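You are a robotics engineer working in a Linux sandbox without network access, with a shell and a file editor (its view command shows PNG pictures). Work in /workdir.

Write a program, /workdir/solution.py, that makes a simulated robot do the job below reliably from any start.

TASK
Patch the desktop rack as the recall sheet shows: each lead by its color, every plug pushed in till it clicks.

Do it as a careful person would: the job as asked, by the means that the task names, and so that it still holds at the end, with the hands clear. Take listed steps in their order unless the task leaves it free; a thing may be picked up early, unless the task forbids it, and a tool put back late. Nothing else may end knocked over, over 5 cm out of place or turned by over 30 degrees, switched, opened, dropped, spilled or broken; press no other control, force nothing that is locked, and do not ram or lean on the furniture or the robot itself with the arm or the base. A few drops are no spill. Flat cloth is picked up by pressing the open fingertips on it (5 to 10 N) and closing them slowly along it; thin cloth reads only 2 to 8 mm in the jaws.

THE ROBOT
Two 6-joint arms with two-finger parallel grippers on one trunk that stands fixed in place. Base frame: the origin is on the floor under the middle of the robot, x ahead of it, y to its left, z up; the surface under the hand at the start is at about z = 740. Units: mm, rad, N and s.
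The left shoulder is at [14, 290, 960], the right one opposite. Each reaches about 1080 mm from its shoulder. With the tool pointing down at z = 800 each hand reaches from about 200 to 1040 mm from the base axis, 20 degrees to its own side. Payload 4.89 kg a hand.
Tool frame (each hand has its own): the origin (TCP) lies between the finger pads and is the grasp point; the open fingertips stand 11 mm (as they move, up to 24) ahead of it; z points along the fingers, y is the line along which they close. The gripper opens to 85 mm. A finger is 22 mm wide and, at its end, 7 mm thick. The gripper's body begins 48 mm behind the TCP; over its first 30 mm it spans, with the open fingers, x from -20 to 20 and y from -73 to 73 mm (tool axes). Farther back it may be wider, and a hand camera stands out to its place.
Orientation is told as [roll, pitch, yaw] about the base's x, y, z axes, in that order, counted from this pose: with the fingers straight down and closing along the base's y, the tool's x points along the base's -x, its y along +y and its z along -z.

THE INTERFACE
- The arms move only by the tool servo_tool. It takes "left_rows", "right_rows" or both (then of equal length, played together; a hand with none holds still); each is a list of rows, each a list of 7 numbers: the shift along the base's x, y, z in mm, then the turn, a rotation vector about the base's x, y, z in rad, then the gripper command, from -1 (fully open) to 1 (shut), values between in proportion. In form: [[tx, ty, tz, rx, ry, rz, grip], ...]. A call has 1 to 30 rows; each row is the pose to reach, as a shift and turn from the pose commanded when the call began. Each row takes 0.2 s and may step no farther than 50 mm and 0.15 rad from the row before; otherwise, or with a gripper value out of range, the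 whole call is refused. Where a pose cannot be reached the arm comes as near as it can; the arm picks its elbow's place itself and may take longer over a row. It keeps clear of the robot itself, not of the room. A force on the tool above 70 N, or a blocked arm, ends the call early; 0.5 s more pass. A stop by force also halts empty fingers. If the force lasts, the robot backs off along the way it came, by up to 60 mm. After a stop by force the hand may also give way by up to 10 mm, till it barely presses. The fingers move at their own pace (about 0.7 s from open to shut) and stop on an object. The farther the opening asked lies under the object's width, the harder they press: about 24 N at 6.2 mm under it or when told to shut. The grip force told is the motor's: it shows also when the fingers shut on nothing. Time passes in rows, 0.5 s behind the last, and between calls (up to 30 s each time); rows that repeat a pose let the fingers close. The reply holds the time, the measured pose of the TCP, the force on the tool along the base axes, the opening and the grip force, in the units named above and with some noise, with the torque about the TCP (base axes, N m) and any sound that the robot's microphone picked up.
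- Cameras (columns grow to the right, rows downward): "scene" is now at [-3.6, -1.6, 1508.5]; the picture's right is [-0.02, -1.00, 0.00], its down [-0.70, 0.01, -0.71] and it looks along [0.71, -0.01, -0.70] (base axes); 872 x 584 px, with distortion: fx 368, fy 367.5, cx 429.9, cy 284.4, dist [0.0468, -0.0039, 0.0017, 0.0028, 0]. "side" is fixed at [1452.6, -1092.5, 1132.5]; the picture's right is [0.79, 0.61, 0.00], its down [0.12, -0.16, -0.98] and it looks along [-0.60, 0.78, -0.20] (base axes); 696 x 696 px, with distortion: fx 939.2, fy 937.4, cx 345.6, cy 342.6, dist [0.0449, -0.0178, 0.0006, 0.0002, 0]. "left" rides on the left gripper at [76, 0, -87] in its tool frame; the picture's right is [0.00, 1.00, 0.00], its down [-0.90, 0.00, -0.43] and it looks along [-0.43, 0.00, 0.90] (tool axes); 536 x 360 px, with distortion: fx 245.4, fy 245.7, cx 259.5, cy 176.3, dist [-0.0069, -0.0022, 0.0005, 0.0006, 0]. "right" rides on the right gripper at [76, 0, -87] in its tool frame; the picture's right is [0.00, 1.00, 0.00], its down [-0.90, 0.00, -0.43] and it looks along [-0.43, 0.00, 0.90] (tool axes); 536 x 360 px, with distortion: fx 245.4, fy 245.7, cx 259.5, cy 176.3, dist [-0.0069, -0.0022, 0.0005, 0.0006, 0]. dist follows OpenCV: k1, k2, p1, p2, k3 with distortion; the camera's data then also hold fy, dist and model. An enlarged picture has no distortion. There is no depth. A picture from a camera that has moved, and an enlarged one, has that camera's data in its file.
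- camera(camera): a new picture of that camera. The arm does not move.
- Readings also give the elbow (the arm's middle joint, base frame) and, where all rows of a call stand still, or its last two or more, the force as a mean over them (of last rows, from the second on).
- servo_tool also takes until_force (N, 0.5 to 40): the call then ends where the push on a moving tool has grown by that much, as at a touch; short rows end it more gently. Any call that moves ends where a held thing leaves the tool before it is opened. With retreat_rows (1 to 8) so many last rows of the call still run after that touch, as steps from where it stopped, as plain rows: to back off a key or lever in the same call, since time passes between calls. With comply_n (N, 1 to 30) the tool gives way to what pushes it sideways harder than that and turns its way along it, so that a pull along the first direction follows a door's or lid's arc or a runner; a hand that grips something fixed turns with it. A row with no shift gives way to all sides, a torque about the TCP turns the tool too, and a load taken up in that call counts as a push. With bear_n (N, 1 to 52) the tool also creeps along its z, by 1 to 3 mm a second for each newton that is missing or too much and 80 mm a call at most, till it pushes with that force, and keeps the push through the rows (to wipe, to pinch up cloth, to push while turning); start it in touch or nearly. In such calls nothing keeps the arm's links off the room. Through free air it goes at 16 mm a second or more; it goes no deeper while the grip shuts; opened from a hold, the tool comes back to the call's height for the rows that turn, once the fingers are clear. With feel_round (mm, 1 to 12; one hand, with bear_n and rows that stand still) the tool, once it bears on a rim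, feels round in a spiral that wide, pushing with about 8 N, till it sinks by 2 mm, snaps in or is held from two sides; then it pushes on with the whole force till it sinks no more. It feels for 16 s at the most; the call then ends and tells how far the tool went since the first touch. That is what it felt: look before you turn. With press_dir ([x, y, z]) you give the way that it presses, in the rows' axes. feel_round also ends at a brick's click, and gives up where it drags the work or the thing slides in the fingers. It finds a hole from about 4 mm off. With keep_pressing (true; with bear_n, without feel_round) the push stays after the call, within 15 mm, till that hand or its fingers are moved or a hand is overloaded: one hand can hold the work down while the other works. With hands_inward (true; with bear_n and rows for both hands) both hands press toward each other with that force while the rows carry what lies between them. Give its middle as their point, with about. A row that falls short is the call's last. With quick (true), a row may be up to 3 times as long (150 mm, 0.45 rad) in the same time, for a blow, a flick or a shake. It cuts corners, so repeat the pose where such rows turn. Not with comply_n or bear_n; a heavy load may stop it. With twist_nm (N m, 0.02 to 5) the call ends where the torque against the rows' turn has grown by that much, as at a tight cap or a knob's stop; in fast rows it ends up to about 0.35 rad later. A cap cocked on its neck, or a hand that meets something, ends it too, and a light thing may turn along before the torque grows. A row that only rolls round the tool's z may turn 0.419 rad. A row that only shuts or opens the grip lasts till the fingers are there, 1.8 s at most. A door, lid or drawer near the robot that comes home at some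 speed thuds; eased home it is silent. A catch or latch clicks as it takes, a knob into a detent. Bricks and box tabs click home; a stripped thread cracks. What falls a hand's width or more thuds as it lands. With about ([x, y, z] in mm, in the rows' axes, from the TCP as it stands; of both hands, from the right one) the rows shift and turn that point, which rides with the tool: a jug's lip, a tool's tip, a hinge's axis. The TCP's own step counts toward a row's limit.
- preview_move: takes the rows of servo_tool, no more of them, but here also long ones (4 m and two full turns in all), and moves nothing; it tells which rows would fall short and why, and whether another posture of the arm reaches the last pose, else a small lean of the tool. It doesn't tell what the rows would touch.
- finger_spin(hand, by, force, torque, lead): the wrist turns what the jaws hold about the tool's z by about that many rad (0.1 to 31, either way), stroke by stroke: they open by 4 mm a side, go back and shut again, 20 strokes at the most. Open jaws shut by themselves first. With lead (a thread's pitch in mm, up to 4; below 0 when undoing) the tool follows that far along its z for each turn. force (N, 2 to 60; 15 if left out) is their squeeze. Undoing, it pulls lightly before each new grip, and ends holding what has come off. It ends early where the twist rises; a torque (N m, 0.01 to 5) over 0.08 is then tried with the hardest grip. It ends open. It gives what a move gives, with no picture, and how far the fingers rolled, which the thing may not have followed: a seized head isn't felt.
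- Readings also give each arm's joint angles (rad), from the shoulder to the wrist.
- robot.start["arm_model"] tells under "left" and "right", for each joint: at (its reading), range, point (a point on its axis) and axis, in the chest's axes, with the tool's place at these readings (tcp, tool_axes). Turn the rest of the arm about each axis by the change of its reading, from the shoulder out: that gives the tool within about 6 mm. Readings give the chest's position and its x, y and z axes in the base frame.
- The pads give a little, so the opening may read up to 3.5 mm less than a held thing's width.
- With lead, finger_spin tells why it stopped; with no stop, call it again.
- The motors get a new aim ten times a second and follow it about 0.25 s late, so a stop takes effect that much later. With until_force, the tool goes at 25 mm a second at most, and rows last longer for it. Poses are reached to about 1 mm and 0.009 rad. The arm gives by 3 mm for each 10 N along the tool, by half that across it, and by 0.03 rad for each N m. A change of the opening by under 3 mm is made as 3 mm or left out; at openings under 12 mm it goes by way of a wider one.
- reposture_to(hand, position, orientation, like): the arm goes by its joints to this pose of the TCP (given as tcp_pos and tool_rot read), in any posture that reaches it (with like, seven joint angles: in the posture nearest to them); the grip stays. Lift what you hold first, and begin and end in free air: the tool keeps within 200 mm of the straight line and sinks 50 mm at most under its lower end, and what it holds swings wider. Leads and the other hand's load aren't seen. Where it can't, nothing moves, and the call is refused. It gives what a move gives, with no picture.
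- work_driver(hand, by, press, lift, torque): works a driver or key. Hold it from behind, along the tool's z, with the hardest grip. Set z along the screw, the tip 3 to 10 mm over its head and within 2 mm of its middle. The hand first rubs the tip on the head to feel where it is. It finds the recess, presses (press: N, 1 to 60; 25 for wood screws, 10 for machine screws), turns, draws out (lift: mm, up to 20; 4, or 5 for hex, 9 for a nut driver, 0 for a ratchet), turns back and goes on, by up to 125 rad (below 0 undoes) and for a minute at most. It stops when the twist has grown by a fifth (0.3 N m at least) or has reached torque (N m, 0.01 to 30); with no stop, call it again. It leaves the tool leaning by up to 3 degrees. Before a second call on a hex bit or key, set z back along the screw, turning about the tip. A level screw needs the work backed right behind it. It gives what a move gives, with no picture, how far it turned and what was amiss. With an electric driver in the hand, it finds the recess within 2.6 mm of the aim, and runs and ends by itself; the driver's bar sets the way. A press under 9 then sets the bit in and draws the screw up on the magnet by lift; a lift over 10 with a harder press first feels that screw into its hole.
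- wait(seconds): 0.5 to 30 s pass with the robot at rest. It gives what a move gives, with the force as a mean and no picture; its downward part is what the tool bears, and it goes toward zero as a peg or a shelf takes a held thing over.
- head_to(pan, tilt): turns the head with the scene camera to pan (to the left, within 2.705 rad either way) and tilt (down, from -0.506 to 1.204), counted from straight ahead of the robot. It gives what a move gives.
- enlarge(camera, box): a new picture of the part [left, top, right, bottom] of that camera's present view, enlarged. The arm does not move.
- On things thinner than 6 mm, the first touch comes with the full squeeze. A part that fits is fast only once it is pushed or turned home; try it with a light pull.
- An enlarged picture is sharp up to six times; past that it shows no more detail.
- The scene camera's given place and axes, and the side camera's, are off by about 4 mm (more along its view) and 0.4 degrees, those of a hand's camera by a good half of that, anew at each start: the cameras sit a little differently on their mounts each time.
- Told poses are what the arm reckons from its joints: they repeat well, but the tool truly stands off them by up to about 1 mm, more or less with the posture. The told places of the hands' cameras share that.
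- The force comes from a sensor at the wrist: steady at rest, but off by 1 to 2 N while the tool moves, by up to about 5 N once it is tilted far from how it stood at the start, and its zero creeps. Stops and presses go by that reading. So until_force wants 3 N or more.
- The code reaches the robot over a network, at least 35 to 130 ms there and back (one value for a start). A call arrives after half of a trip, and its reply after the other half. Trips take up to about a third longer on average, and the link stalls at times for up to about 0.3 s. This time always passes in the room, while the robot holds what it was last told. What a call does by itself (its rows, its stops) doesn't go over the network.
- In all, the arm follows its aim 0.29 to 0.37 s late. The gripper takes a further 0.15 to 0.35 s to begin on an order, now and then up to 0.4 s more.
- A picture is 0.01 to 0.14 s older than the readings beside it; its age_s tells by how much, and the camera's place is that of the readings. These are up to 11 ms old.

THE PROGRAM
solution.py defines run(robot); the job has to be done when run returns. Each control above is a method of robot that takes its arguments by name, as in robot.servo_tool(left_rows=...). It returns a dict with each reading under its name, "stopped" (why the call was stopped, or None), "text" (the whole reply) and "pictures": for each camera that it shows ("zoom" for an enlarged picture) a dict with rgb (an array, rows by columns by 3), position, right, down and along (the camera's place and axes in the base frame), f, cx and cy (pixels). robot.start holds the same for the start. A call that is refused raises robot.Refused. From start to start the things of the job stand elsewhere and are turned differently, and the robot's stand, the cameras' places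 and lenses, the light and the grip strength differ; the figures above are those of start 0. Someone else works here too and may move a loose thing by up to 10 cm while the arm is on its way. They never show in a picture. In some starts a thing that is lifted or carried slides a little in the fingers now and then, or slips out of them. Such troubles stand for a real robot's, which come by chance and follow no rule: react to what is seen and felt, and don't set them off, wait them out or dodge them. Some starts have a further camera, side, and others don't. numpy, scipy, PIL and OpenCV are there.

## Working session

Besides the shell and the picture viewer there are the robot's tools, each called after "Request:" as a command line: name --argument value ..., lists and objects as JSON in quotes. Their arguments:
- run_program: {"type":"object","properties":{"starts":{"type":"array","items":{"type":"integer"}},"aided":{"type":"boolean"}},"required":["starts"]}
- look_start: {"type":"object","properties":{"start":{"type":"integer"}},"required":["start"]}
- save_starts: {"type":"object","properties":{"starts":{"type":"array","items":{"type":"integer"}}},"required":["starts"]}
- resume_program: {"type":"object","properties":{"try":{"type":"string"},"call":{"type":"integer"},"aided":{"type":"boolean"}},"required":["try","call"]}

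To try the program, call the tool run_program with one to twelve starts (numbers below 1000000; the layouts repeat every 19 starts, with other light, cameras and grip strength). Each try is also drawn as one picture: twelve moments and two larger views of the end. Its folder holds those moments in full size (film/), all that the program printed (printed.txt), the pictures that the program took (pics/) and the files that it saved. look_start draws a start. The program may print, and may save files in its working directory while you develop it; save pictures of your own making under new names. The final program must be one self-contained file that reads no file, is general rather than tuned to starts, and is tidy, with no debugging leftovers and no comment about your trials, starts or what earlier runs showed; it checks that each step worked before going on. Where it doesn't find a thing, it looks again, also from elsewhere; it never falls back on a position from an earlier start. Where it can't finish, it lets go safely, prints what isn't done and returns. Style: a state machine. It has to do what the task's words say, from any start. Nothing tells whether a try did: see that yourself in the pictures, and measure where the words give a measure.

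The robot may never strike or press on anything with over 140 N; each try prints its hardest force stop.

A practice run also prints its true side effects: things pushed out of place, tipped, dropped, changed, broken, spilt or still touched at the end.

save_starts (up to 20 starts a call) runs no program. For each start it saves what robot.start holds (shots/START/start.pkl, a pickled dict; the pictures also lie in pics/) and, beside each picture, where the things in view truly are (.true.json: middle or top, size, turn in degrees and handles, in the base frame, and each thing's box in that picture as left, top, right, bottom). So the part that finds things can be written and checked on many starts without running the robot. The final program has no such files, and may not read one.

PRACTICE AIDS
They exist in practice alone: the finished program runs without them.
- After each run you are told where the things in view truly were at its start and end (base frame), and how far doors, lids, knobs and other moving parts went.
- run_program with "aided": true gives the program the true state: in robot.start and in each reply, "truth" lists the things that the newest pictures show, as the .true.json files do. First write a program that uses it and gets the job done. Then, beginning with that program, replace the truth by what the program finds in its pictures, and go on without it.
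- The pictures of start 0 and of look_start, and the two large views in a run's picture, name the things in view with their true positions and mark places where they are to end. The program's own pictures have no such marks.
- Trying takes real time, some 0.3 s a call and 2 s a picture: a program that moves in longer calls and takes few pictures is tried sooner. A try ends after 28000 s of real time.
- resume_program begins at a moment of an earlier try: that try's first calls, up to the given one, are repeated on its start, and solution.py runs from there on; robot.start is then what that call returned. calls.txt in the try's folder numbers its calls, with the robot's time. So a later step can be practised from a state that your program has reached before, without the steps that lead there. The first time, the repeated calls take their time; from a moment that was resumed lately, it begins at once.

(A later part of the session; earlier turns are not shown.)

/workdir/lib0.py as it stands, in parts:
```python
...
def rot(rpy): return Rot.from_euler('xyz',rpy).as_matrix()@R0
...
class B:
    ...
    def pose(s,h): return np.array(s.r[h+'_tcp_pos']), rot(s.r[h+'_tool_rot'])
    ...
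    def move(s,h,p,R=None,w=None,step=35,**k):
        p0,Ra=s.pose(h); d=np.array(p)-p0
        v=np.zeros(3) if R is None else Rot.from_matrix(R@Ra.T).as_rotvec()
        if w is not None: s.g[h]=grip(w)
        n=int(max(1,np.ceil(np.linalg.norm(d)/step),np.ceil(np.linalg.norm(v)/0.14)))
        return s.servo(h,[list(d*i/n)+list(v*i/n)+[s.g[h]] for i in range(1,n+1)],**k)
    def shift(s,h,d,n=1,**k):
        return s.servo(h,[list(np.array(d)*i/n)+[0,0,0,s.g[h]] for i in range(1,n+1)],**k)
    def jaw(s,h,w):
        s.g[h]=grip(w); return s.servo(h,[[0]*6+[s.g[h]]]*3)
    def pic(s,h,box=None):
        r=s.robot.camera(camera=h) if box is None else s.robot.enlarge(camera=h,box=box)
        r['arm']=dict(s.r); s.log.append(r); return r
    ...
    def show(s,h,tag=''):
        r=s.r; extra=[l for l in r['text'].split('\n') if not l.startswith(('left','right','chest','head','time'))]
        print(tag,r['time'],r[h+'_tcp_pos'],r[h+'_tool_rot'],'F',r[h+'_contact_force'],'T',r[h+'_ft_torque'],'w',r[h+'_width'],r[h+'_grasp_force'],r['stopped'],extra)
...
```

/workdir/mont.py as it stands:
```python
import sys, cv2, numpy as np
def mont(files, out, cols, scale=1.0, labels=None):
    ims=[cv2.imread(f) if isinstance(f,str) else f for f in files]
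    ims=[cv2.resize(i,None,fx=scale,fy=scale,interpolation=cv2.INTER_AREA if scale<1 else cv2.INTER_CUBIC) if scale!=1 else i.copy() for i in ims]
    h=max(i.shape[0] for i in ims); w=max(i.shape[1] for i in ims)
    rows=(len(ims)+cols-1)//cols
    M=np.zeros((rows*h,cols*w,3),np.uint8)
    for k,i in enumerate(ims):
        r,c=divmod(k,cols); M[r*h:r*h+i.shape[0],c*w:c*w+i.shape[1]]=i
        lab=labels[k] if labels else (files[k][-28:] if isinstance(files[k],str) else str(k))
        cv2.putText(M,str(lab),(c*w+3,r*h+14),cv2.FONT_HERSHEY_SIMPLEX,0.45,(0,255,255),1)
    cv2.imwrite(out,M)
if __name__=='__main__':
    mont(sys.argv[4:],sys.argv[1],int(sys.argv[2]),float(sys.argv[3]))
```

```bash
cd /workdir; cat runs/006_start0/printed.txt | cut -c1-200; python3 mont.py view/m.png 4 0.9 $(ls runs/006_start0/pics/*.png | grep -v -e 000_ -e scene)
```

```text
 5.1 [714.8, -307.9, 951.5] [0.002, -0.002, -0.051] F [0.0, 0.4, 0.6] T [-0.05, 0.01, -0.01] w 24.4 0.0 None []
 8.0 [714.6, -307.9, 786.4] [-0.007, 0.005, -0.051] F [0.5, -0.2, 0.7] T [0.03, 0.09, -0.01] w 24.4 0.1 None []
touch 11.0 [715.1, -308.1, 769.1] [-0.007, 0.005, -0.051] F [0.6, -0.5, 1.7] T [0.07, 0.09, 0.01] w 24.4 0.1 stopped in row 11 (right hand): the force on the tool changed by as much as was asked; the 
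 12.1 [715.0, -308.0, 770.0] [-0.007, 0.007, -0.05] F [0.5, -0.3, 0.7] T [0.04, 0.06, 0.0] w 24.4 0.0 None []
grip 14.1 [715.0, -308.0, 770.1] [-0.007, 0.007, -0.05] F [1.0, -0.5, 1.1] T [0.07, 0.13, 0.0] w 12.9 23.5 None []
 15.8 [714.7, -307.7, 809.8] [-0.007, 0.007, -0.05] F [0.0, 0.0, -0.6] T [0.01, 0.0, -0.02] w 12.9 23.7 None []
 18.5 [833.1, -308.1, 808.3] [0.002, -0.007, -0.044] F [-0.5, -0.4, -0.2] T [0.04, -0.01, -0.02] w 12.9 23.5 None []
 21.8 [833.0, -206.4, 802.1] [0.001, 0.002, -0.035] F [-0.1, 0.2, -0.1] T [0.0, 0.02, 0.0] w 12.9 23.4 None []
0 23.4 [830.8, -206.2, 802.8] [0.001, 0.002, -0.035] F [0.7, 0.1, 0.0] T [-0.02, 0.14, -0.02] w 12.9 24.1 None []
1 24.5 [829.0, -206.0, 802.6] [0.001, 0.002, -0.035] F [0.7, -0.2, 0.2] T [0.02, 0.14, -0.02] w 12.9 23.2 None []
2 25.6 [826.8, -206.0, 802.7] [0.001, 0.002, -0.035] F [0.7, 0.1, 0.5] T [0.0, 0.13, -0.03] w 12.9 23.6 None []
3 26.6 [825.4, -205.1, 802.6] [0.001, 0.002, -0.035] F [0.6, -0.3, 0.1] T [0.05, 0.12, -0.02] w 12.9 23.5 None []
4 27.6 [823.1, -205.1, 802.6] [0.001, 0.002, -0.035] F [-0.2, -0.2, 0.0] T [0.05, 0.0, -0.03] w 12.9 24.0 None []
5 28.7 [821.1, -205.1, 802.6] [0.001, 0.002, -0.035] F [-0.3, 0.0, 0.1] T [0.0, -0.01, -0.02] w 12.9 23.6 None []
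6 29.7 [819.3, -205.1, 802.6] [0.001, 0.002, -0.035] F [0.3, 0.0, 0.4] T [-0.01, 0.04, -0.01] w 12.9 24.1 None []
7 30.8 [817.5, -204.9, 802.7] [0.001, 0.002, -0.035] F [0.3, 0.0, 1.0] T [0.01, 0.09, -0.03] w 12.9 23.9 None []
8 31.8 [815.0, -205.0, 802.7] [0.001, 0.002, -0.035] F [0.0, 0.6, 0.7] T [-0.08, 0.03, -0.01] w 12.9 23.8 None []
9 32.9 [813.2, -205.0, 802.6] [0.003, 0.002, -0.035] F [1.1, -0.1, 0.6] T [0.05, 0.07, -0.02] w 12.9 24.3 None []
10 33.9 [812.2, -205.0, 803.1] [0.003, -0.002, -0.035] F [3.7, 0.2, 0.1] T [0.03, 0.01, -0.05] w 12.9 23.6 None []
11 35.0 [810.9, -205.0, 803.2] [0.004, -0.003, -0.037] F [6.2, 0.3, 1.1] T [0.05, 0.0, -0.05] w 12.9 23.2 None []
12 36.0 [807.8, -204.9, 802.8] [0.003, 0.0, -0.037] F [3.2, 0.4, 1.5] T [0.05, 0.04, -0.06] w 12.9 24.1 None []
13 37.1 [806.3, -204.9, 802.9] [0.003, 0.0, -0.037] F [3.7, 0.5, 1.5] T [0.03, 0.12, -0.05] w 12.9 24.4 None []
14 38.1 [805.1, -204.9, 803.0] [0.003, -0.004, -0.037] F [6.1, 1.1, 1.0] T [-0.05, 0.11, -0.06] w 12.9 24.5 None []
15 39.2 [804.1, -204.7, 803.1] [0.004, -0.007, -0.036] F [9.6, 0.9, 0.8] T [0.03, -0.04, -0.07] w 12.9 24.6 None []
16 40.2 [803.2, -204.8, 803.4] [0.003, -0.011, -0.038] F [13.6, 1.5, -0.3] T [0.0, -0.17, -0.09] w 12.9 24.2 None []
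17 41.2 [802.1, -204.6, 803.4] [0.002, -0.011, -0.037] F [16.2, -0.5, -1.0] T [-0.03, -0.09, -0.06] w 12.9 24.0 None []
18 42.3 [798.1, -204.4, 803.4] [0.001, -0.007, -0.035] F [9.8, -0.7, 0.1] T [-0.03, 0.02, 0.0] w 12.9 24.1 None []
19 43.3 [796.2, -204.6, 803.3] [0.001, -0.007, -0.035] F [9.5, -0.8, 0.1] T [-0.06, -0.06, 0.02] w 12.9 23.8 None []
20 44.4 [794.0, -204.4, 803.3] [0.001, -0.007, -0.035] F [9.4, -0.9, -0.4] T [-0.05, -0.06, 0.0] w 12.9 23.5 None []
21 45.4 [792.2, -204.4, 803.1] [0.001, -0.009, -0.035] F [10.0, -1.3, -0.3] T [0.02, 0.01, 0.01] w 12.9 23.4 None ['heard: snap']
22 46.6 [791.9, -204.5, 803.3] [0.002, -0.012, -0.035] F [14.5, -0.7, -1.1] T [-0.03, -0.11, -0.01] w 12.9 23.6 None []
23 47.6 [789.8, -204.5, 803.6] [0.002, -0.012, -0.036] F [15.5, -1.7, -1.0] T [0.0, -0.18, -0.04] w 12.9 24.0 None []
24 48.7 [787.8, -205.2, 803.1] [0.0, -0.011, -0.038] F [16.6, -1.3, -1.2] T [-0.07, -0.09, -0.06] w 12.9 23.3 None []
25 49.7 [786.0, -205.3, 803.2] [0.0, -0.014, -0.038] F [15.9, -3.4, -0.9] T [-0.02, -0.18, -0.07] w 12.9 23.9 None []
 52.9 [786.1, -205.4, 803.1] [0.0, -0.012, -0.04] F [0.7, 0.1, 0.5] T [0.01, 0.09, 0.0] w 22.3 0.0 None []
 54.6 [781.2, -203.2, 882.0] [0.0, 0.002, -0.033] F [0.4, 0.0, -0.2] T [0.02, 0.07, -0.03] w 22.3 0.0 None []
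```

View /workdir/view/m.png

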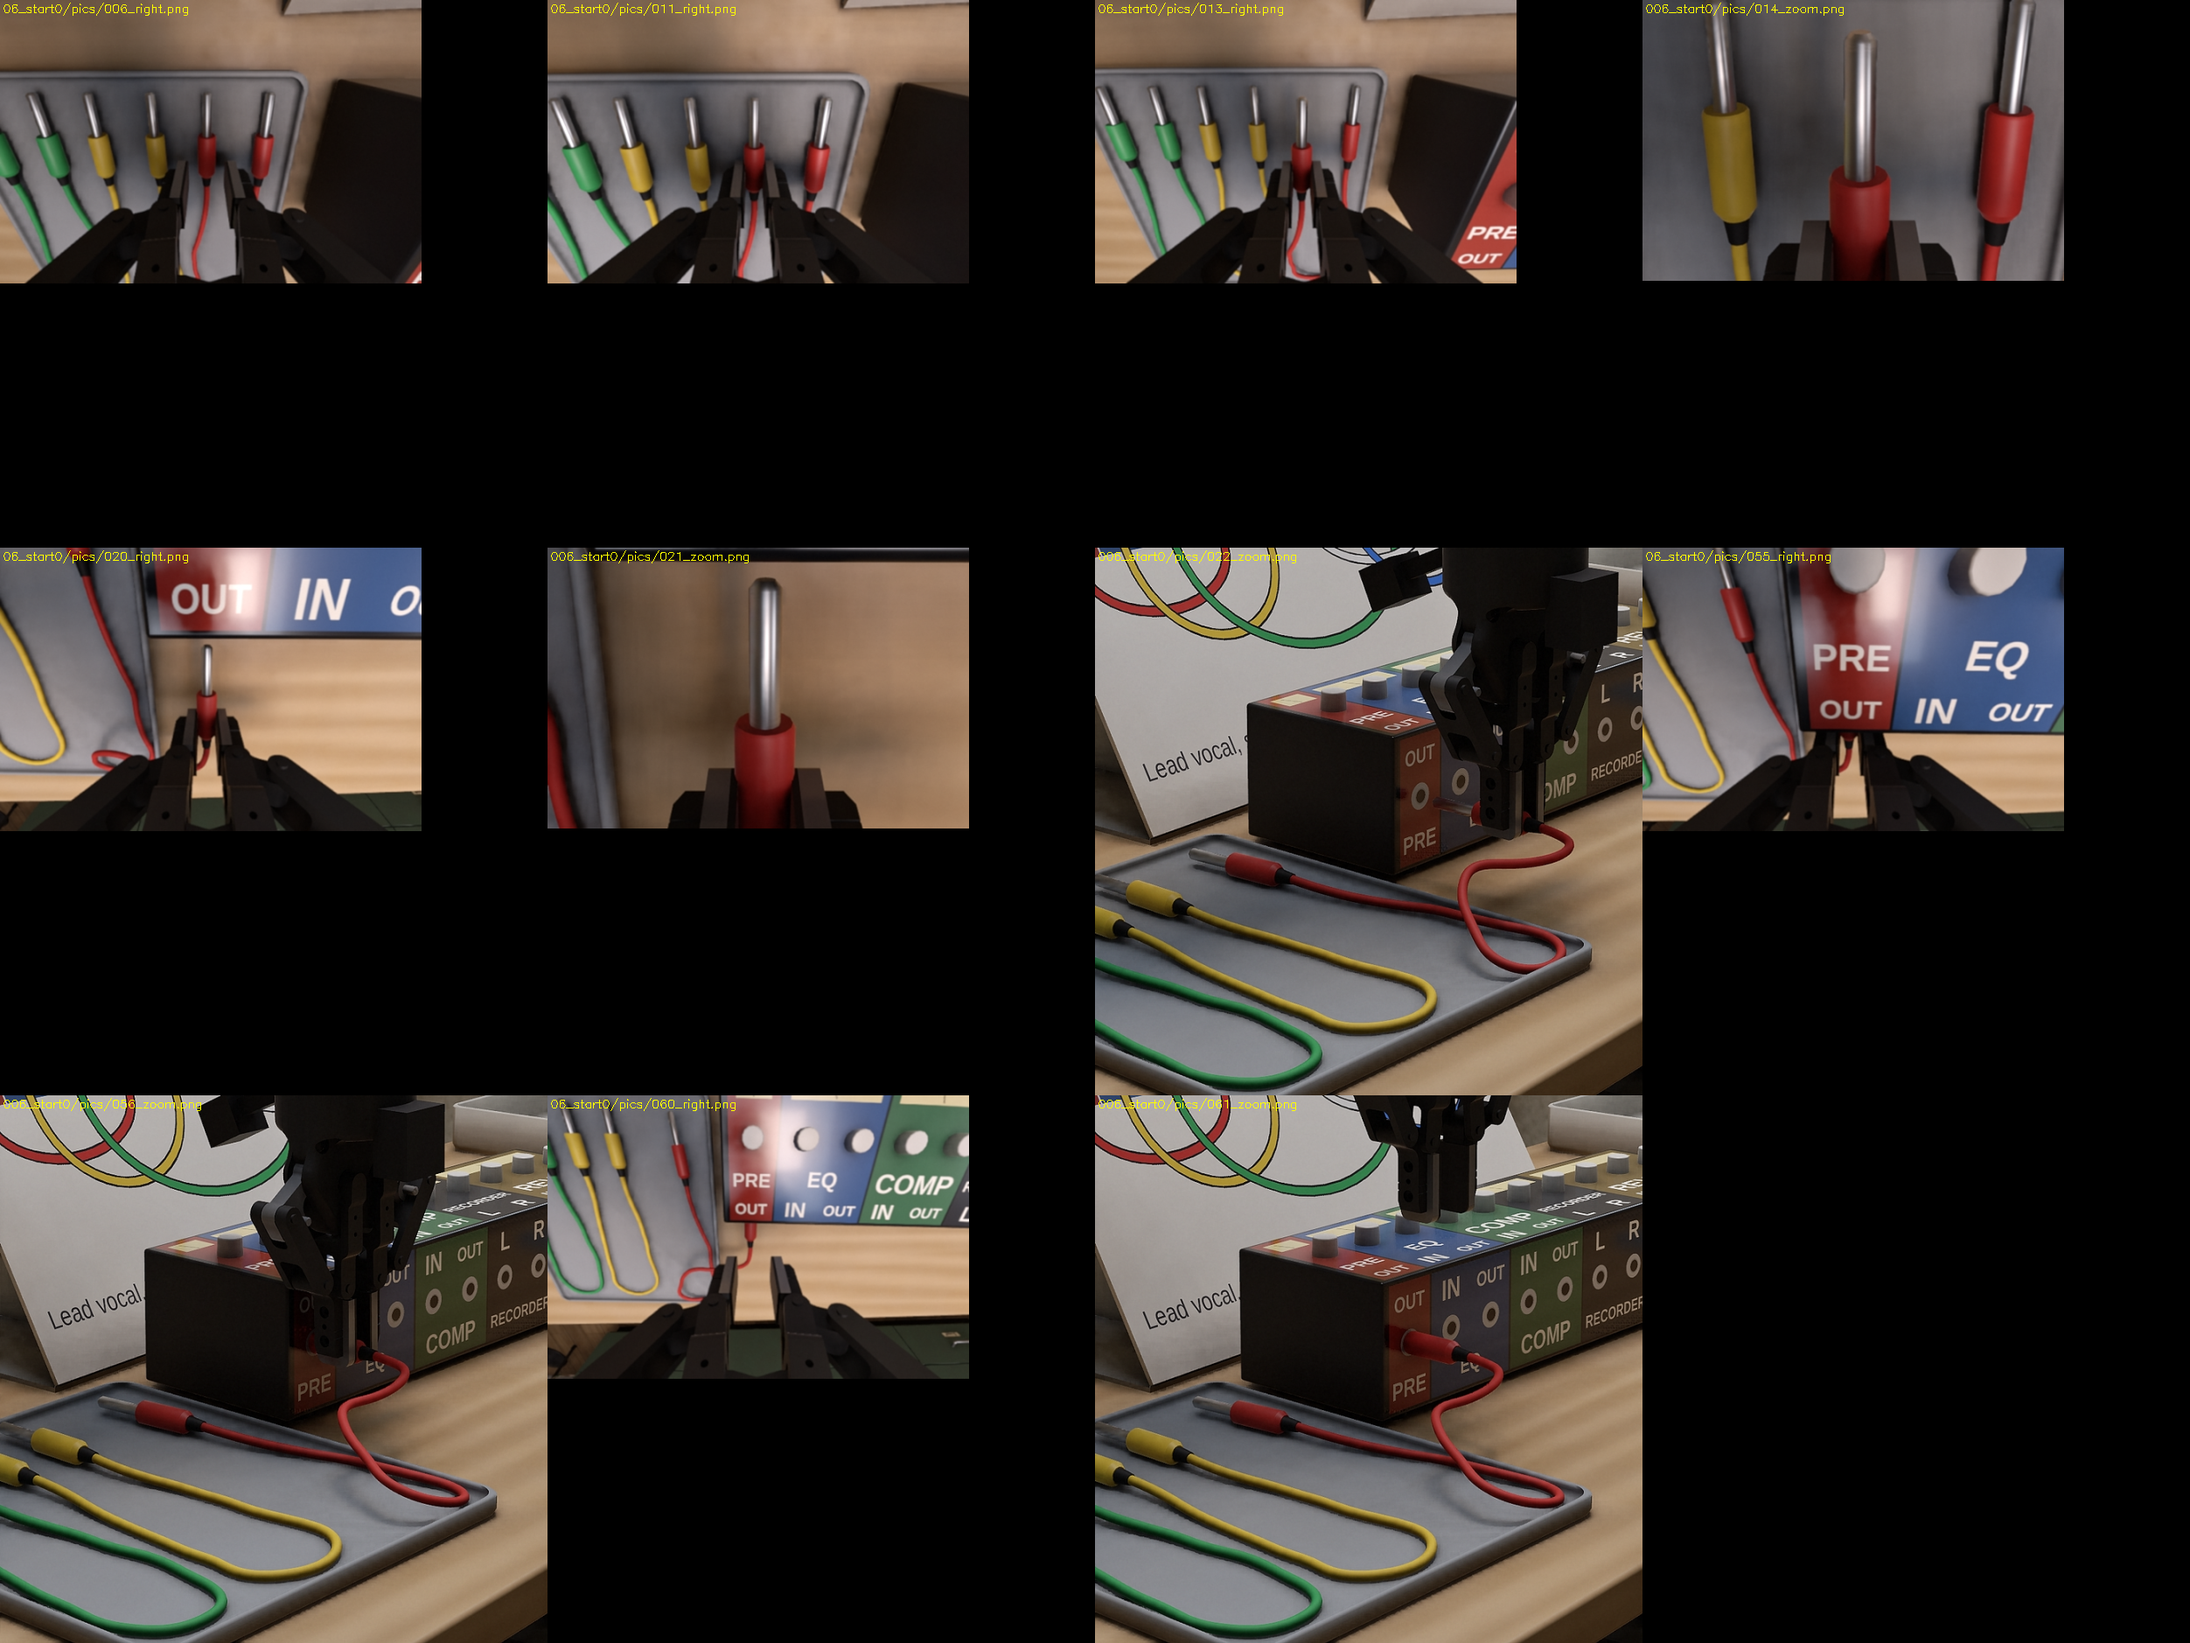

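```bash
cd /workdir; cat lib0.py > solution.py; cat >> solution.py <<'E'
def run(robot):
    b=B(robot); h='right'
    b.move('left',[500,420,1120])
    yaw=np.radians(-3); ax=np.array([np.cos(yaw),np.sin(yaw),0])
    ry=np.radians(-2); n=np.array([np.cos(ry),np.sin(ry),0]); a=np.array([-np.sin(ry),np.cos(ry),0]); up=np.array([0,0,1.])
    def pick(c):
        G=np.array(c)+ax*(-6+24); R=rot([0,0,yaw])
        b.move(h,G+[0,0,140],R,w=24)
        b.move(h,G+[0,0,30],R); b.move(h,G+[0,0,19],R); b.move(h,G+[0,0,18.5],R)
        b.jaw(h,0); b.show(h,'grip'); b.shift(h,[0,0,45],3)
    pick([697,-307,751.3])
    J=np.array([720,-44,784])+55*n-17.5*a
    R=rot([0,0,ry]); P=J+n*(30+24+5)+[0,0,18.5]
    b.move(h,[P[0]+10,-300,P[2]+5],R,step=15); b.move(h,P+10*n,R,step=15)
    for oy,oz in [(0,4),(0,3),(0,2),(0,-4),(0,-3),(0,-2),(4,0),(3,0),(2,0),(-4,0),(-3,0),(-2,0)]:
        Q=P+oy*a+oz*up
        b.move(h,Q,R); b.move(h,Q,R); p0=b.pose(h)[0]
        b.shift(h,-13*n,6,until_force=4)
        d=b.pose(h)[0]-P
        print('off',oy,oz,'start',np.round([(p0-P)@a,(p0-P)[2]],1),'end',np.round([d@n,d@a,d[2]],1),b.r[h+'_contact_force'],bool(b.r['stopped']))
        b.move(h,Q,R)
    b.move(h,P,R); b.move(h,P,R)
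    b.shift(h,-10*n,4)
    for i in range(36):
        b.shift(h,-1*n); d=b.pose(h)[0]-P
        print(i,np.round([-d@n-5,d@a,d[2]],1),b.r[h+'_contact_force'],'snap' in b.r['text'])
        if b.r[h+'_contact_force'][0]>28: break
    b.jaw(h,20); b.shift(h,[8,0,0]); b.shift(h,[0,0,80],4)
    b.pic(h)
E
```

```text
(no output)
```

Request:
run_program --starts '[0]'

```text
start 0: the program ran to its end; ended at 126 s after 100 calls; force stops 0; side effects: none; picture: runs/007_start0/film.png
truly, at the start (base frame, mm): red lead middle [823.0, -293.0, 748.0]; red plug middle [697.0, -307.0, 751.0], turned 87.0 degrees; red plug middle [699.0, -267.0, 751.0], turned 87.0 degrees; yellow lead middle [819.0, -370.0, 748.0]; yellow plug middle [693.0, -383.0, 751.0], turned 87.0 degrees; yellow plug middle [695.0, -343.0, 751.0], turned 87.0 degrees; green lead middle [815.0, -445.0, 748.0]; green plug middle [690.0, -459.0, 751.0], turned 87.0 degrees; green plug middle [692.0, -419.0, 751.0], turned 87.0 degrees; white lead middle [824.0, 225.0, 748.0]; white plug middle [699.0, 205.0, 751.0], turned 90.0 degrees; white plug middle [699.0, 245.0, 751.0], turned 90.0 degrees; blue lead middle [824.0, 325.0, 748.0]; blue plug middle [699.0, 305.0, 751.0], turned 90.0 degrees; blue plug middle [699.0, 345.0, 751.0], turned 90.0 degrees; recall sheet middle [525.0, -50.0, 873.0], turned 90.0 degrees
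truly, at the end (base frame, mm): red lead middle [857.0, -168.0, 770.0]; red plug middle [780.0, -64.0, 784.0], turned 88.0 degrees; red plug middle [731.0, -270.0, 752.0], turned -56.0 degrees; yellow lead middle [819.0, -370.0, 748.0]; yellow plug middle [693.0, -383.0, 751.0], turned 87.0 degrees; yellow plug middle [695.0, -343.0, 751.0], turned 87.0 degrees; green lead middle [815.0, -445.0, 748.0]; green plug middle [690.0, -459.0, 751.0], turned 87.0 degrees; green plug middle [692.0, -419.0, 751.0], turned 87.0 degrees; white lead middle [824.0, 225.0, 748.0]; white plug middle [699.0, 205.0, 751.0], turned 90.0 degrees; white plug middle [699.0, 245.0, 751.0], turned 90.0 degrees; blue lead middle [824.0, 325.0, 748.0]; blue plug middle [699.0, 305.0, 751.0], turned 90.0 degrees; blue plug middle [699.0, 345.0, 751.0], turned 90.0 degrees; desktop rack middle [720.0, -44.0, 786.0], turned 88.0 degrees
grip 11.2 [714.7, -308.3, 770.2] [0.002, -0.005, -0.047] F [1.0, 0.0, 0.4] T [-0.01, 0.14, 0.0] w 12.9 23.7 None []
off 0 4 start [0.3 4. ] end [-5.3 -0.1  4.3] [1.2, -0.5, -0.1] True
off 0 3 start [-0.2  3.2] end [-5.7 -0.2  2.7] [1.1, 0.2, -0.5] True
off 0 2 start [-0.2  1.6] end [-6.6 -0.3  1.8] [0.2, 0.2, 0.2] True
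off 0 -4 start [ 0.8 -3.9] end [-5.3  0.4 -3.9] [1.3, -0.2, 0.2] True
off 0 -3 start [ 0.1 -3. ] end [-5.7 -0.  -2.8] [1.2, -0.3, 1.0] True
off 0 -2 start [-0.2 -1.3] end [-7.5  0.3 -1.2] [0.3, -0.1, 0.5] True
off 4 0 start [ 4.4 -0.2] end [-5.6  4.2 -0.4] [1.8, -0.2, 0.2] True
off 3 0 start [2.6 0.3] end [-6.7  2.   0. ] [1.1, -1.4, 0.6] True
off 2 0 start [ 2.4 -0.2] end [-7.5  1.7  0.1] [0.7, -0.7, 0.1] True
off -4 0 start [-3.8  0. ] end [-5.5 -4.2  0.9] [1.5, -0.4, -0.1] True
off -3 0 start [-3.   0.1] end [-5.6 -3.2 -0.2] [1.9, 0.8, -0.1] True
off -2 0 start [-1.4  0.1] end [-7.  -1.8 -0.4] [0.1, -0.1, 0.3] True
0 [ 5.7  0.1 -0.2] [0.5, 0.0, -0.1] False
1 [6.7 0.3 0. ] [0.4, 0.0, 0.1] False
2 [ 7.7  0.2 -0.1] [0.9, 0.3, 0.0] False
3 [ 8.5  0.2 -0.2] [0.6, 0.1, 0.0] False
4 [9.7 0.4 0.1] [0.9, -0.2, 0.1] False
5 [10.5  0.2  0. ] [2.4, -0.2, 0.4] False
6 [11.   0.2  0. ] [3.5, -0.1, -0.2] False
7 [11.7  0.2  0. ] [4.9, 0.6, 0.0] False
8 [12.1  0.2  0.2] [5.8, 0.7, -0.1] False
9 [14.1  0.1 -0.2] [3.2, -0.2, 0.8] False
10 [14.8  0.2 -0.1] [3.5, -0.1, 0.1] False
11 [16.4  0.3 -0.1] [3.6, 0.2, 0.4] False
12 [17.  -0.1 -0.1] [3.4, 0.0, 0.7] False
13 [17.9  0.1  0. ] [5.3, 0.1, 0.6] False
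14 [18.2  0.1  0.1] [6.5, 0.2, -0.2] False
15 [18.4  0.1  0.1] [6.8, 0.0, -0.7] False
16 [19.  -0.1  0.4] [9.2, 0.8, -0.7] False
17 [19.5  0.1  0.4] [11.8, 0.6, 0.7] False
18 [19.8  0.1  0.4] [13.2, 0.9, 0.7] False
19 [20.4 -0.   0.4] [15.3, 1.3, 0.6] False
20 [20.6 -0.   0.5] [16.2, 1.4, 0.3] False
21 [24.3 -0.1  0.2] [10.2, 1.5, 0.5] False
22 [25.5 -0.2  0.5] [9.4, 1.0, -1.0] False
23 [25.5 -0.2  0.5] [9.4, 0.3, -0.8] False
24 [26.7 -0.1  0.4] [9.4, 0.4, 0.9] False
25 [27.7  0.   0.4] [9.2, 0.5, 1.2] False
26 [29.3 -0.2  0.3] [9.3, 2.3, 0.6] True
27 [29.5 -0.1  0.3] [9.4, 0.5, 1.0] False
28 [30.7  0.   0.2] [10.7, 2.5, 0.3] False
29 [30.7  0.   0.3] [13.2, 1.0, -0.2] False
30 [30.8 -0.1  0.4] [17.2, 3.1, -1.1] False
31 [30.8 -0.1  0.5] [20.0, 1.7, -1.6] False
32 [31.  -0.2  0.6] [23.1, 4.2, -1.7] False
33 [31.2 -0.2  0.6] [25.2, 2.3, -1.9] False
34 [32.7 -0.6  0.6] [24.8, 2.1, -2.2] False
35 [32.8 -0.8  0.6] [25.3, 2.8, -2.1] False
```

```bash
cd /workdir; head -24 runs/007_start0/printed.txt | cut -c1-200
```

```text
grip 11.2 [714.7, -308.3, 770.2] [0.002, -0.005, -0.047] F [1.0, 0.0, 0.4] T [-0.01, 0.14, 0.0] w 12.9 23.7 None []
off 0 4 start [0.3 4. ] end [-5.3 -0.1  4.3] [1.2, -0.5, -0.1] True
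off 0 3 start [-0.2  3.2] end [-5.7 -0.2  2.7] [1.1, 0.2, -0.5] True
off 0 2 start [-0.2  1.6] end [-6.6 -0.3  1.8] [0.2, 0.2, 0.2] True
off 0 -4 start [ 0.8 -3.9] end [-5.3  0.4 -3.9] [1.3, -0.2, 0.2] True
off 0 -3 start [ 0.1 -3. ] end [-5.7 -0.  -2.8] [1.2, -0.3, 1.0] True
off 0 -2 start [-0.2 -1.3] end [-7.5  0.3 -1.2] [0.3, -0.1, 0.5] True
off 4 0 start [ 4.4 -0.2] end [-5.6  4.2 -0.4] [1.8, -0.2, 0.2] True
off 3 0 start [2.6 0.3] end [-6.7  2.   0. ] [1.1, -1.4, 0.6] True
off 2 0 start [ 2.4 -0.2] end [-7.5  1.7  0.1] [0.7, -0.7, 0.1] True
off -4 0 start [-3.8  0. ] end [-5.5 -4.2  0.9] [1.5, -0.4, -0.1] True
off -3 0 start [-3.   0.1] end [-5.6 -3.2 -0.2] [1.9, 0.8, -0.1] True
off -2 0 start [-1.4  0.1] end [-7.  -1.8 -0.4] [0.1, -0.1, 0.3] True
0 [ 5.7  0.1 -0.2] [0.5, 0.0, -0.1] False
1 [6.7 0.3 0. ] [0.4, 0.0, 0.1] False
2 [ 7.7  0.2 -0.1] [0.9, 0.3, 0.0] False
3 [ 8.5  0.2 -0.2] [0.6, 0.1, 0.0] False
4 [9.7 0.4 0.1] [0.9, -0.2, 0.1] False
5 [10.5  0.2  0. ] [2.4, -0.2, 0.4] False
6 [11.   0.2  0. ] [3.5, -0.1, -0.2] False
7 [11.7  0.2  0. ] [4.9, 0.6, 0.0] False
8 [12.1  0.2  0.2] [5.8, 0.7, -0.1] False
9 [14.1  0.1 -0.2] [3.2, -0.2, 0.8] False
10 [14.8  0.2 -0.1] [3.5, -0.1, 0.1] False
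```

```bash
mkdir -p /workdir/src; cd /workdir
cat > src/a_geometry.py <<'E'
"""Patch a desktop rack as its recall sheet shows.

Lengths are in mm, angles in rad and forces in N, all in the robot's base frame.
"""
import itertools
from dataclasses import dataclass, field

import cv2
import numpy as np
from scipy import ndimage
from scipy.optimize import least_squares
from scipy.spatial import cKDTree
from scipy.spatial.transform import Rotation

# ---------------------------------------------------------------- shapes of the things

DESK_Z = 740.0

# Rack frame: origin under its middle, x out of the jack face, y along the row of jacks.
RACK_FRONT, RACK_END, RACK_TOP, KNOB_TOP = 55.0, 180.0, 83.0, 93.0
JACK_HEIGHT = 44.0
JACK_Y = -157.5 + 35.0 * np.arange(10)
PANEL_BOUNDS = np.array([-175.0, -140.0, -70.0, 0.0, 70.0, 175.0])

# Plug frame: origin where the pin leaves the barrel, the axis runs back toward the cable.
PIN, PIN_R = 30.0, 3.17
BARREL, BARREL_R = 32.0, 6.5
PLUG_REAR = 42.0

# Sheet frame: origin under the lower edge of its face, x the way it faces, y along the edge.
SHEET_HALF, SHEET_LENGTH, SHEET_LEAN = 210.0, 297.0, np.radians(27.0)

HANDS = ("left", "right")
SIDE = {"left": 1.0, "right": -1.0}
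OTHER = {"left": "right", "right": "left"}
X, Y, Z = np.eye(3)
DOWN = np.diag([-1.0, 1.0, -1.0])


# ---------------------------------------------------------------- geometry

def unit(v):
    v = np.asarray(v, float)
    return v / np.linalg.norm(v, axis=-1, keepdims=True)


def turn(vector):
    return Rotation.from_rotvec(vector).as_matrix()


def turn_between(start, end):
    return Rotation.from_matrix(end @ start.T).as_rotvec()


@dataclass
class Pose:
    """A rigid frame: its origin p and its axes as the columns of R."""
    p: np.ndarray
    R: np.ndarray

    def to_world(self, points):
        return np.asarray(points, float) @ self.R.T + self.p

    def to_local(self, points):
        return (np.asarray(points, float) - self.p) @ self.R

    def shifted(self, shift):
        return Pose(self.p + shift, self.R)

    def toward(self, other, part):
        return Pose(self.p + part * (other.p - self.p), turn(part * turn_between(self.R, other.R)) @ self.R)


@dataclass
class Plug:
    """A plug's origin and the direction from its tip to its cable."""
    p: np.ndarray
    axis: np.ndarray

    def at(self, along):
        return self.p + np.multiply.outer(along, self.axis)

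    def out_of(self, frame):
        return Plug(frame.to_world(self.p), frame.R @ self.axis)

    def into(self, frame):
        return Plug(frame.to_local(self.p), frame.R.T @ self.axis)

    def frame(self, up=Z):
        """Axes like those of a hand that reaches down to the plug, the camera over the tip."""
        z = -unit(up - (up @ self.axis) * self.axis)
        return Pose(self.p, np.column_stack([-self.axis, np.cross(z, -self.axis), z]))


def upright(x, y, z, yaw):
    return Pose(np.array([x, y, z], float), turn(yaw * Z))


def holding_pose(plug, held, roll):
    """The tool pose that brings a plug lying at `held` in the tool to `plug`, rolled about its axis."""
    target = turn(roll * plug.axis) @ plug.frame().R
    R = target @ held.frame(-Z).R.T
    return Pose(plug.p - R @ held.p, R)


def box_distance(points, centre, half):
    d = np.abs(points - centre) - half
    return np.linalg.norm(np.maximum(d, 0), axis=-1) + np.minimum(d.max(axis=-1), 0)


def segment_distance(points, a, b):
    t = np.clip((points - a) @ (b - a) / ((b - a) @ (b - a)), 0, 1)
    return np.linalg.norm(points - a - t[..., None] * (b - a), axis=-1)


# ---------------------------------------------------------------- the robot's shape and reach

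FINGER_HALF, FINGER_THICK = 11.0, 7.0


def knuckle(width):
    """(y, z) of the joint that carries a finger, in the tool frame."""
    y = width / 2 + 7.7
    return np.array([y, -77.5 + np.sqrt(57.5 ** 2 - (y - 13.2) ** 2)])


def fingertip_z(width):
    return knuckle(width)[1] + 44.4


def gripper_points(width, cache={}):
    """Points on the skin of the gripper and its camera, in the tool frame."""
    width = round(width)
    if width in cache:
        return cache[width]
    joint = knuckle(width)
    outer = joint + [18.0, -6.5]
    swing = np.radians(33.3) - np.arcsin((joint[0] - 13.2) / 57.5)
    crank = np.array([30.6, -83.5]) + 31.7 * np.array([np.cos(swing), np.sin(swing)])
    root = np.array([13.2, -77.5])
    pad, back = width / 2 + 3.5, width / 2 + 10.5
    bars = [((pad, joint[1] + 10), (pad, joint[1] + 40.9), 3.5, FINGER_HALF, FINGER_HALF),
            ((back, joint[1]), (back, joint[1] + 34), 3.5, 7.5, 7.5),
            (joint, (joint + root) / 2, 6.5, 14.0, 19.5), ((joint + root) / 2, root, 6.5, 19.5, 19.5),
            (joint, outer, 6.5, 13.5, 13.5), (outer, crank, 6.5, 13.5, 13.5),
            (crank, (30.6, -83.5), 7.0, 13.5, 13.5)]
    points = []
    for a, b, r, half_a, half_b in bars:
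        a, b = np.asarray(a), np.asarray(b)
        for t in np.linspace(0, 1, int(np.linalg.norm(b - a) / 5) + 2):
            rim = [(1, 1), (1, -1), (-1, 1), (-1, -1)] if r < 5 else [(1, 0), (-1, 0), (0, 1), (0, -1)]
            for (dy, dz), sx, sy in itertools.product(rim, (-1, 1), (-1, 1)):
                y, z = a + t * (b - a)
                points.append((sx * (half_a + t * (half_b - half_a)), sy * (y + r * dy), z + r * dz))
    ring = np.linspace(0, 2 * np.pi, 16, endpoint=False)
    for z in np.arange(-50.0, -205.0, -13.0):
        rx, ry = np.interp(-z, [50, 102], [17, 39]), np.interp(-z, [50, 85, 102], [22, 43, 39])
        points += [(rx * np.cos(a), ry * np.sin(a), z) for a in ring]
    lattice = np.array(list(itertools.product((-1, 0, 1), repeat=3)), float)
    camera = (14 * lattice) @ turn(-0.445 * Y).T + [83, 0, -101]
    housing = lattice * [13, 16, 19] + [-50, 0, -103]
    cache[width] = np.vstack([points, camera, housing])
    return cache[width]


class Kinematics:
    """Where an arm's links lie for a tool pose, in the elbow-up posture that it starts in."""
    SPARE_REACH, MAX_TWIST = 8.0, 2.95

    def __init__(self, start, hand):
        model = start["arm_model"][hand]
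        chest = Pose(np.array(start["chest position"]), np.array(start["chest axes"]).T)
        base, shoulder, _, elbow, wrist, bend, flange = chest.to_world(model["point"])
        across = chest.R @ unit(model["axis"][1])
        tool_z = chest.R @ unit(model["axis"][6])
        centre = flange + ((bend - flange) @ tool_z) * tool_z
        self.base = np.array([*base[:2], shoulder[2]])
        self.offsets = [(point - base) @ across for point in (shoulder, elbow, bend)]
        self.upper = np.linalg.norm(np.cross(elbow - shoulder, across))
        self.fore = np.linalg.norm(np.cross(wrist - elbow, across))
        self.neck = np.linalg.norm(centre - bend)
        self.tool = np.linalg.norm(chest.to_world(model["tcp"]) - centre)

    def posture(self, pose):
        """Reach to spare, the last joint's angle and the links as spheres (centres, radii)."""
        upper_side, fore_side, wrist_side = self.offsets
        z = pose.R[:, 2]
        centre = pose.p - self.tool * z
        v = centre - self.base
        heading = np.arctan2(v[1], v[0]) - np.arcsin(np.clip(wrist_side / np.hypot(v[0], v[1]), -1, 1))
        ahead = np.array([np.cos(heading), np.sin(heading), 0])
        across = np.array([-ahead[1], ahead[0], 0])
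        neck = unit(np.cross(z, across))
        bend = centre - self.neck * neck
        out, up = (bend - self.base) @ ahead, bend[2] - self.base[2]
        span = np.hypot(out, up)
        rise = np.arctan2(up, out) + np.arccos(np.clip(
            (self.upper ** 2 + span ** 2 - self.fore ** 2) / (2 * self.upper * span), -1, 1))
        elbow = self.base + self.upper * (np.cos(rise) * ahead + np.sin(rise) * Z)
        wrist = bend + (fore_side - wrist_side) * across
        inward = np.sign(wrist_side) * across
        links = [(self.base + upper_side * across, elbow + upper_side * across, 55),
                 (elbow + upper_side * across + 20 * inward, elbow, 62),
                 (elbow + fore_side * across, wrist, 42), (wrist - 20 * inward, bend, 45),
                 (bend - 20 * neck, centre, 45), (centre - 20 * z, centre + 60 * z, 45)]
        t = np.linspace(0, 1, 14)[:, None]
        spheres = np.vstack([a + t * (b - a) for a, b, _ in links])
        radii = np.repeat([r for _, _, r in links], len(t))
        twist = np.arctan2(np.cross(neck, pose.R[:, 0]) @ z, -neck @ pose.R[:, 0])
        return self.upper + self.fore - span, twist, spheres, radii

    def spare(self, pose):
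        reach, twist = self.posture(pose)[:2]
        return reach - self.SPARE_REACH if abs(twist) < self.MAX_TWIST else -100.0


@dataclass
class Desk:
    """What is known of the things on the desk."""
    rack: Pose = None
    sheet: Pose = None
    seated: dict = field(default_factory=dict)

    def jack(self, index, gap=0.0):
        """A plug that stands `gap` short of home in that jack."""
        return Plug(self.rack.to_world([RACK_FRONT + gap, JACK_Y[index], JACK_HEIGHT]), self.rack.R[:, 0])

    def sheet_face(self):
        """The sheet's face: x out of it, y along its lower edge, z up along it."""
        return Pose(self.sheet.p, self.sheet.R @ turn(-SHEET_LEAN * Y))

    def rack_distance(self, points):
        local = self.rack.to_local(points)
        return np.minimum(box_distance(local, [0, 0, RACK_TOP / 2], [RACK_FRONT, RACK_END, RACK_TOP / 2]),
                          box_distance(local, [-7, 0, RACK_TOP], [8, 166, KNOB_TOP - RACK_TOP]))

    def sheet_distance(self, points):
        board = box_distance(self.sheet_face().to_local(points),
                             [-3, 0, SHEET_LENGTH / 2], [3, SHEET_HALF, SHEET_LENGTH / 2])
        return np.minimum(board, box_distance(self.sheet.to_local(points), [-140, 0, 80], [55, 180, 80]))

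    def seated_distance(self, points, skip=None):
        plugs = [self.jack(index) for index in self.seated if index != skip]
        return min((segment_distance(points, plug.p, plug.at(BARREL)).min() - BARREL_R for plug in plugs),
                   default=np.inf)
E
cat > /tmp/feas.py <<'E'
import pickle,sys
exec(open('/workdir/src/a_geometry.py').read())
d=pickle.load(open('/workdir/shots/0/start.pkl','rb'))
K={h:Kinematics(d,h) for h in HANDS}
for h in HANDS:
    k=K[h]; print(k.base,k.offsets,k.upper,k.fore,k.neck,k.tool)
    P=Pose(np.array(d[h+'_tcp_pos']),Rotation.from_euler('xyz',d[h+'_tool_rot']).as_matrix()@DOWN)
    s,t,sp,r=k.posture(P); print(s,t,sp[28],d[h+'_elbow'],d[h+'_joint angles'][-1])
def held(dd,tilt):
    ax=turn(-tilt*Y)@(-X); 
    if ax[2]<0: ax=turn(tilt*Y)@(-X)
    bite=6.0-FINGER_HALF*np.sin(tilt)
    return Plug(np.array([0,0,fingertip_z(13)-bite])-dd*ax,ax)
for sx,sy,rx in [(675,100,840),(675,50,840),(675,0,840),(675,-50,840),(625,50,820),(625,-105,820),(575,100,770),(525,50,720)]:
    D=Desk(upright(rx,sy,740,0),upright(sx+96,sy,740,0))
    print('sheet',sx,sy)
    for h in HANDS:
        out=[]
        for j in range(10):
            best=None
            for tilt,dd in [(0,22),(5,22),(9,24),(13,26)]:
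                for roll in (0,8,16,24):
                    H=held(dd,np.radians(tilt)); r=-SIDE[h]*np.radians(roll)
                    ok=True; sp=1e9; cl=1e9; sh=1e9
                    for gap,up in ((35,30),(35,0),(0,0)):
                        P=holding_pose(D.jack(j,gap),H,r).shifted(up*Z)
                        s,t,S,R=K[h].posture(P); sp=min(sp,s); sh=min(sh,(D.sheet_distance(S)-R).min())
                    cl=D.rack_distance(P.to_world(gripper_points(13))).min()
                    if sp>12 and sh>15 and cl>1:
                        c=tilt*1.5+roll
                        if best is None or c<best[0]: best=(c,tilt,roll,int(sp),int(sh),round(cl,1))
            out.append('-' if best is None else '%d/%d(%d,%d,%.0f)'%best[1:])
        print('  ',h,' '.join(out))
E
python3 /tmp/feas.py
```

```text
[ 60.  420.1 960.1] [np.float64(-137.95948575577037), np.float64(-6.964829769786261), np.float64(-134.05193370344904)] 424.96556343204276 392.0005210604616 100.03076940682311 241.97619220734381
236.057877349416 0.3382285151503483 [ 134.97145543  386.2591602  1377.08719092] [135.0, 385.8, 1377.0] 0.337
[  60.  -419.9  960.1] [np.float64(138.04121810504043), np.float64(7.042653065333741), np.float64(133.99338910043863)] 425.0326057581202 392.0162436766311 99.99242965093023 242.05989687801124
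259.23966607744603 0.07092453668039173 [  55.37890832 -412.51129699 1385.10160882] [55.0, -412.9, 1384.8] -0.07
sheet 675 100
   left - - - - - 9/8(26,18,2) 9/0(25,20,2) 5/0(19,32,3) 5/0(28,50,3) 0/0(12,62,7)
   right 9/16(19,76,2) - - - - - - - - -
sheet 675 50
   left - - - - - - 9/8(21,33,2) 9/0(21,35,2) 5/0(15,55,3) 5/0(24,78,3)
   right 9/8(23,73,2) - - - - - - - - -
sheet 675 0
   left - - - - - - - 9/8(16,62,2) 9/0(16,63,2) 9/0(27,74,2)
   right 9/0(27,75,2) 9/0(16,63,2) 9/8(17,62,2) - - - - - - -
sheet 675 -50
   left - - - - - - - - - 9/8(23,73,2)
   right 5/0(24,78,3) 5/0(15,55,3) 9/0(21,35,2) 9/8(21,33,2) - - - - - -
sheet 625 50
   left - - - - 5/16(14,23,2) 9/0(15,16,2) 5/0(12,29,3) 5/0(24,53,3) 0/0(12,65,7) 0/0(21,88,7)
   right 5/0(14,111,3) 9/0(17,87,2) 9/8(17,86,2) - - - - - - -
sheet 625 -105
   left - - - - - - - - - 9/8(23,101,2)
   right 0/0(32,80,7) 0/0(25,61,7) 0/0(17,42,7) 5/0(30,41,3) 5/0(19,27,3) 9/0(23,24,2) 9/8(23,21,2) - - -
sheet 575 100
   left 9/8(21,22,2) 9/0(20,26,2) 5/0(22,35,3) 0/0(16,35,7) 0/0(30,52,7) 0/0(42,64,7) 0/0(54,74,7) 0/0(64,85,7) 0/0(73,97,7) 0/0(80,110,7)
   right 0/0(20,107,7) 5/0(27,119,3) 9/0(25,94,2) 9/8(26,92,2) 5/16(12,88,2) - - - - -
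sheet 525 50
   left 9/0(16,26,2) 5/0(22,41,3) 0/0(21,47,7) 0/0(38,67,7) 0/0(55,81,7) 0/0(70,94,7) 0/0(84,104,7) 0/0(96,114,7) 0/0(108,125,7) 0/0(118,137,7)
   right 0/0(86,146,7) 0/0(72,138,7) 0/0(57,120,7) 0/0(41,99,7) 0/0(24,74,7) 5/0(25,57,3) 9/0(19,37,2) 9/8(20,32,2) - -
```

```bash
cd /workdir; cat > /tmp/feas2.py <<'E'
import pickle,sys
exec(open('/workdir/src/a_geometry.py').read())
d=pickle.load(open('/workdir/shots/0/start.pkl','rb'))
K={h:Kinematics(d,h) for h in HANDS}
def held(dd,tilt):
    ax=turn(tilt*Y)@(-X)
    bite=6.0-FINGER_HALF*np.sin(abs(tilt))
    return Plug(np.array([0,0,fingertip_z(13)-bite])-dd*ax,ax)
print(held(20,0.2))
D=Desk(upright(840,0,740,0),upright(771,0,740,0))
for tilt in (0,5,9,13,17,21,25):
    row=[]
    for roll in (0,10,20,30,40,50):
        for dd in np.arange(16,80,0.5):
            H=held(dd,np.radians(tilt)); P=holding_pose(D.jack(4),H,np.radians(roll))
            if D.rack_distance(P.to_world(gripper_points(13))).min()>1.5: break
        g=min(dd,26); H=held(g,np.radians(tilt))
        for dy in range(700,0,-5):
            P=holding_pose(Plug(np.array([895+34.,-420+dy,784]),X),H,np.radians(roll))
            if K['right'].posture(P)[0]>10: break
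        row.append('d%4.1f dy%3d'%(dd,dy))
    print(tilt,' | '.join(row))
E
python3 /tmp/feas2.py
```

```text
Plug(p=array([19.60133156,  0.        , 16.60327971]), axis=array([-0.98006658,  0.        ,  0.19866933]))
0 d16.5 dy220 | d17.5 dy260 | d18.5 dy305 | d19.5 dy350 | d21.5 dy380 | d21.5 dy410
5 d20.0 dy285 | d21.0 dy330 | d22.5 dy370 | d24.5 dy405 | d27.0 dy440 | d46.0 dy460
9 d23.5 dy325 | d24.0 dy370 | d26.0 dy410 | d29.0 dy450 | d32.0 dy480 | d52.5 dy500
13 d27.0 dy365 | d27.0 dy405 | d30.0 dy450 | d34.5 dy485 | d37.5 dy510 | d67.0 dy525
17 d30.0 dy400 | d32.0 dy440 | d34.5 dy480 | d40.5 dy515 | d44.0 dy540 | d79.5 dy550
21 d33.0 dy430 | d35.5 dy470 | d39.0 dy505 | d47.0 dy540 | d79.0 dy560 | d79.5 dy570
25 d38.5 dy460 | d41.0 dy495 | d45.0 dy530 | d53.0 dy560 | d79.5 dy575 | d79.5 dy585
```

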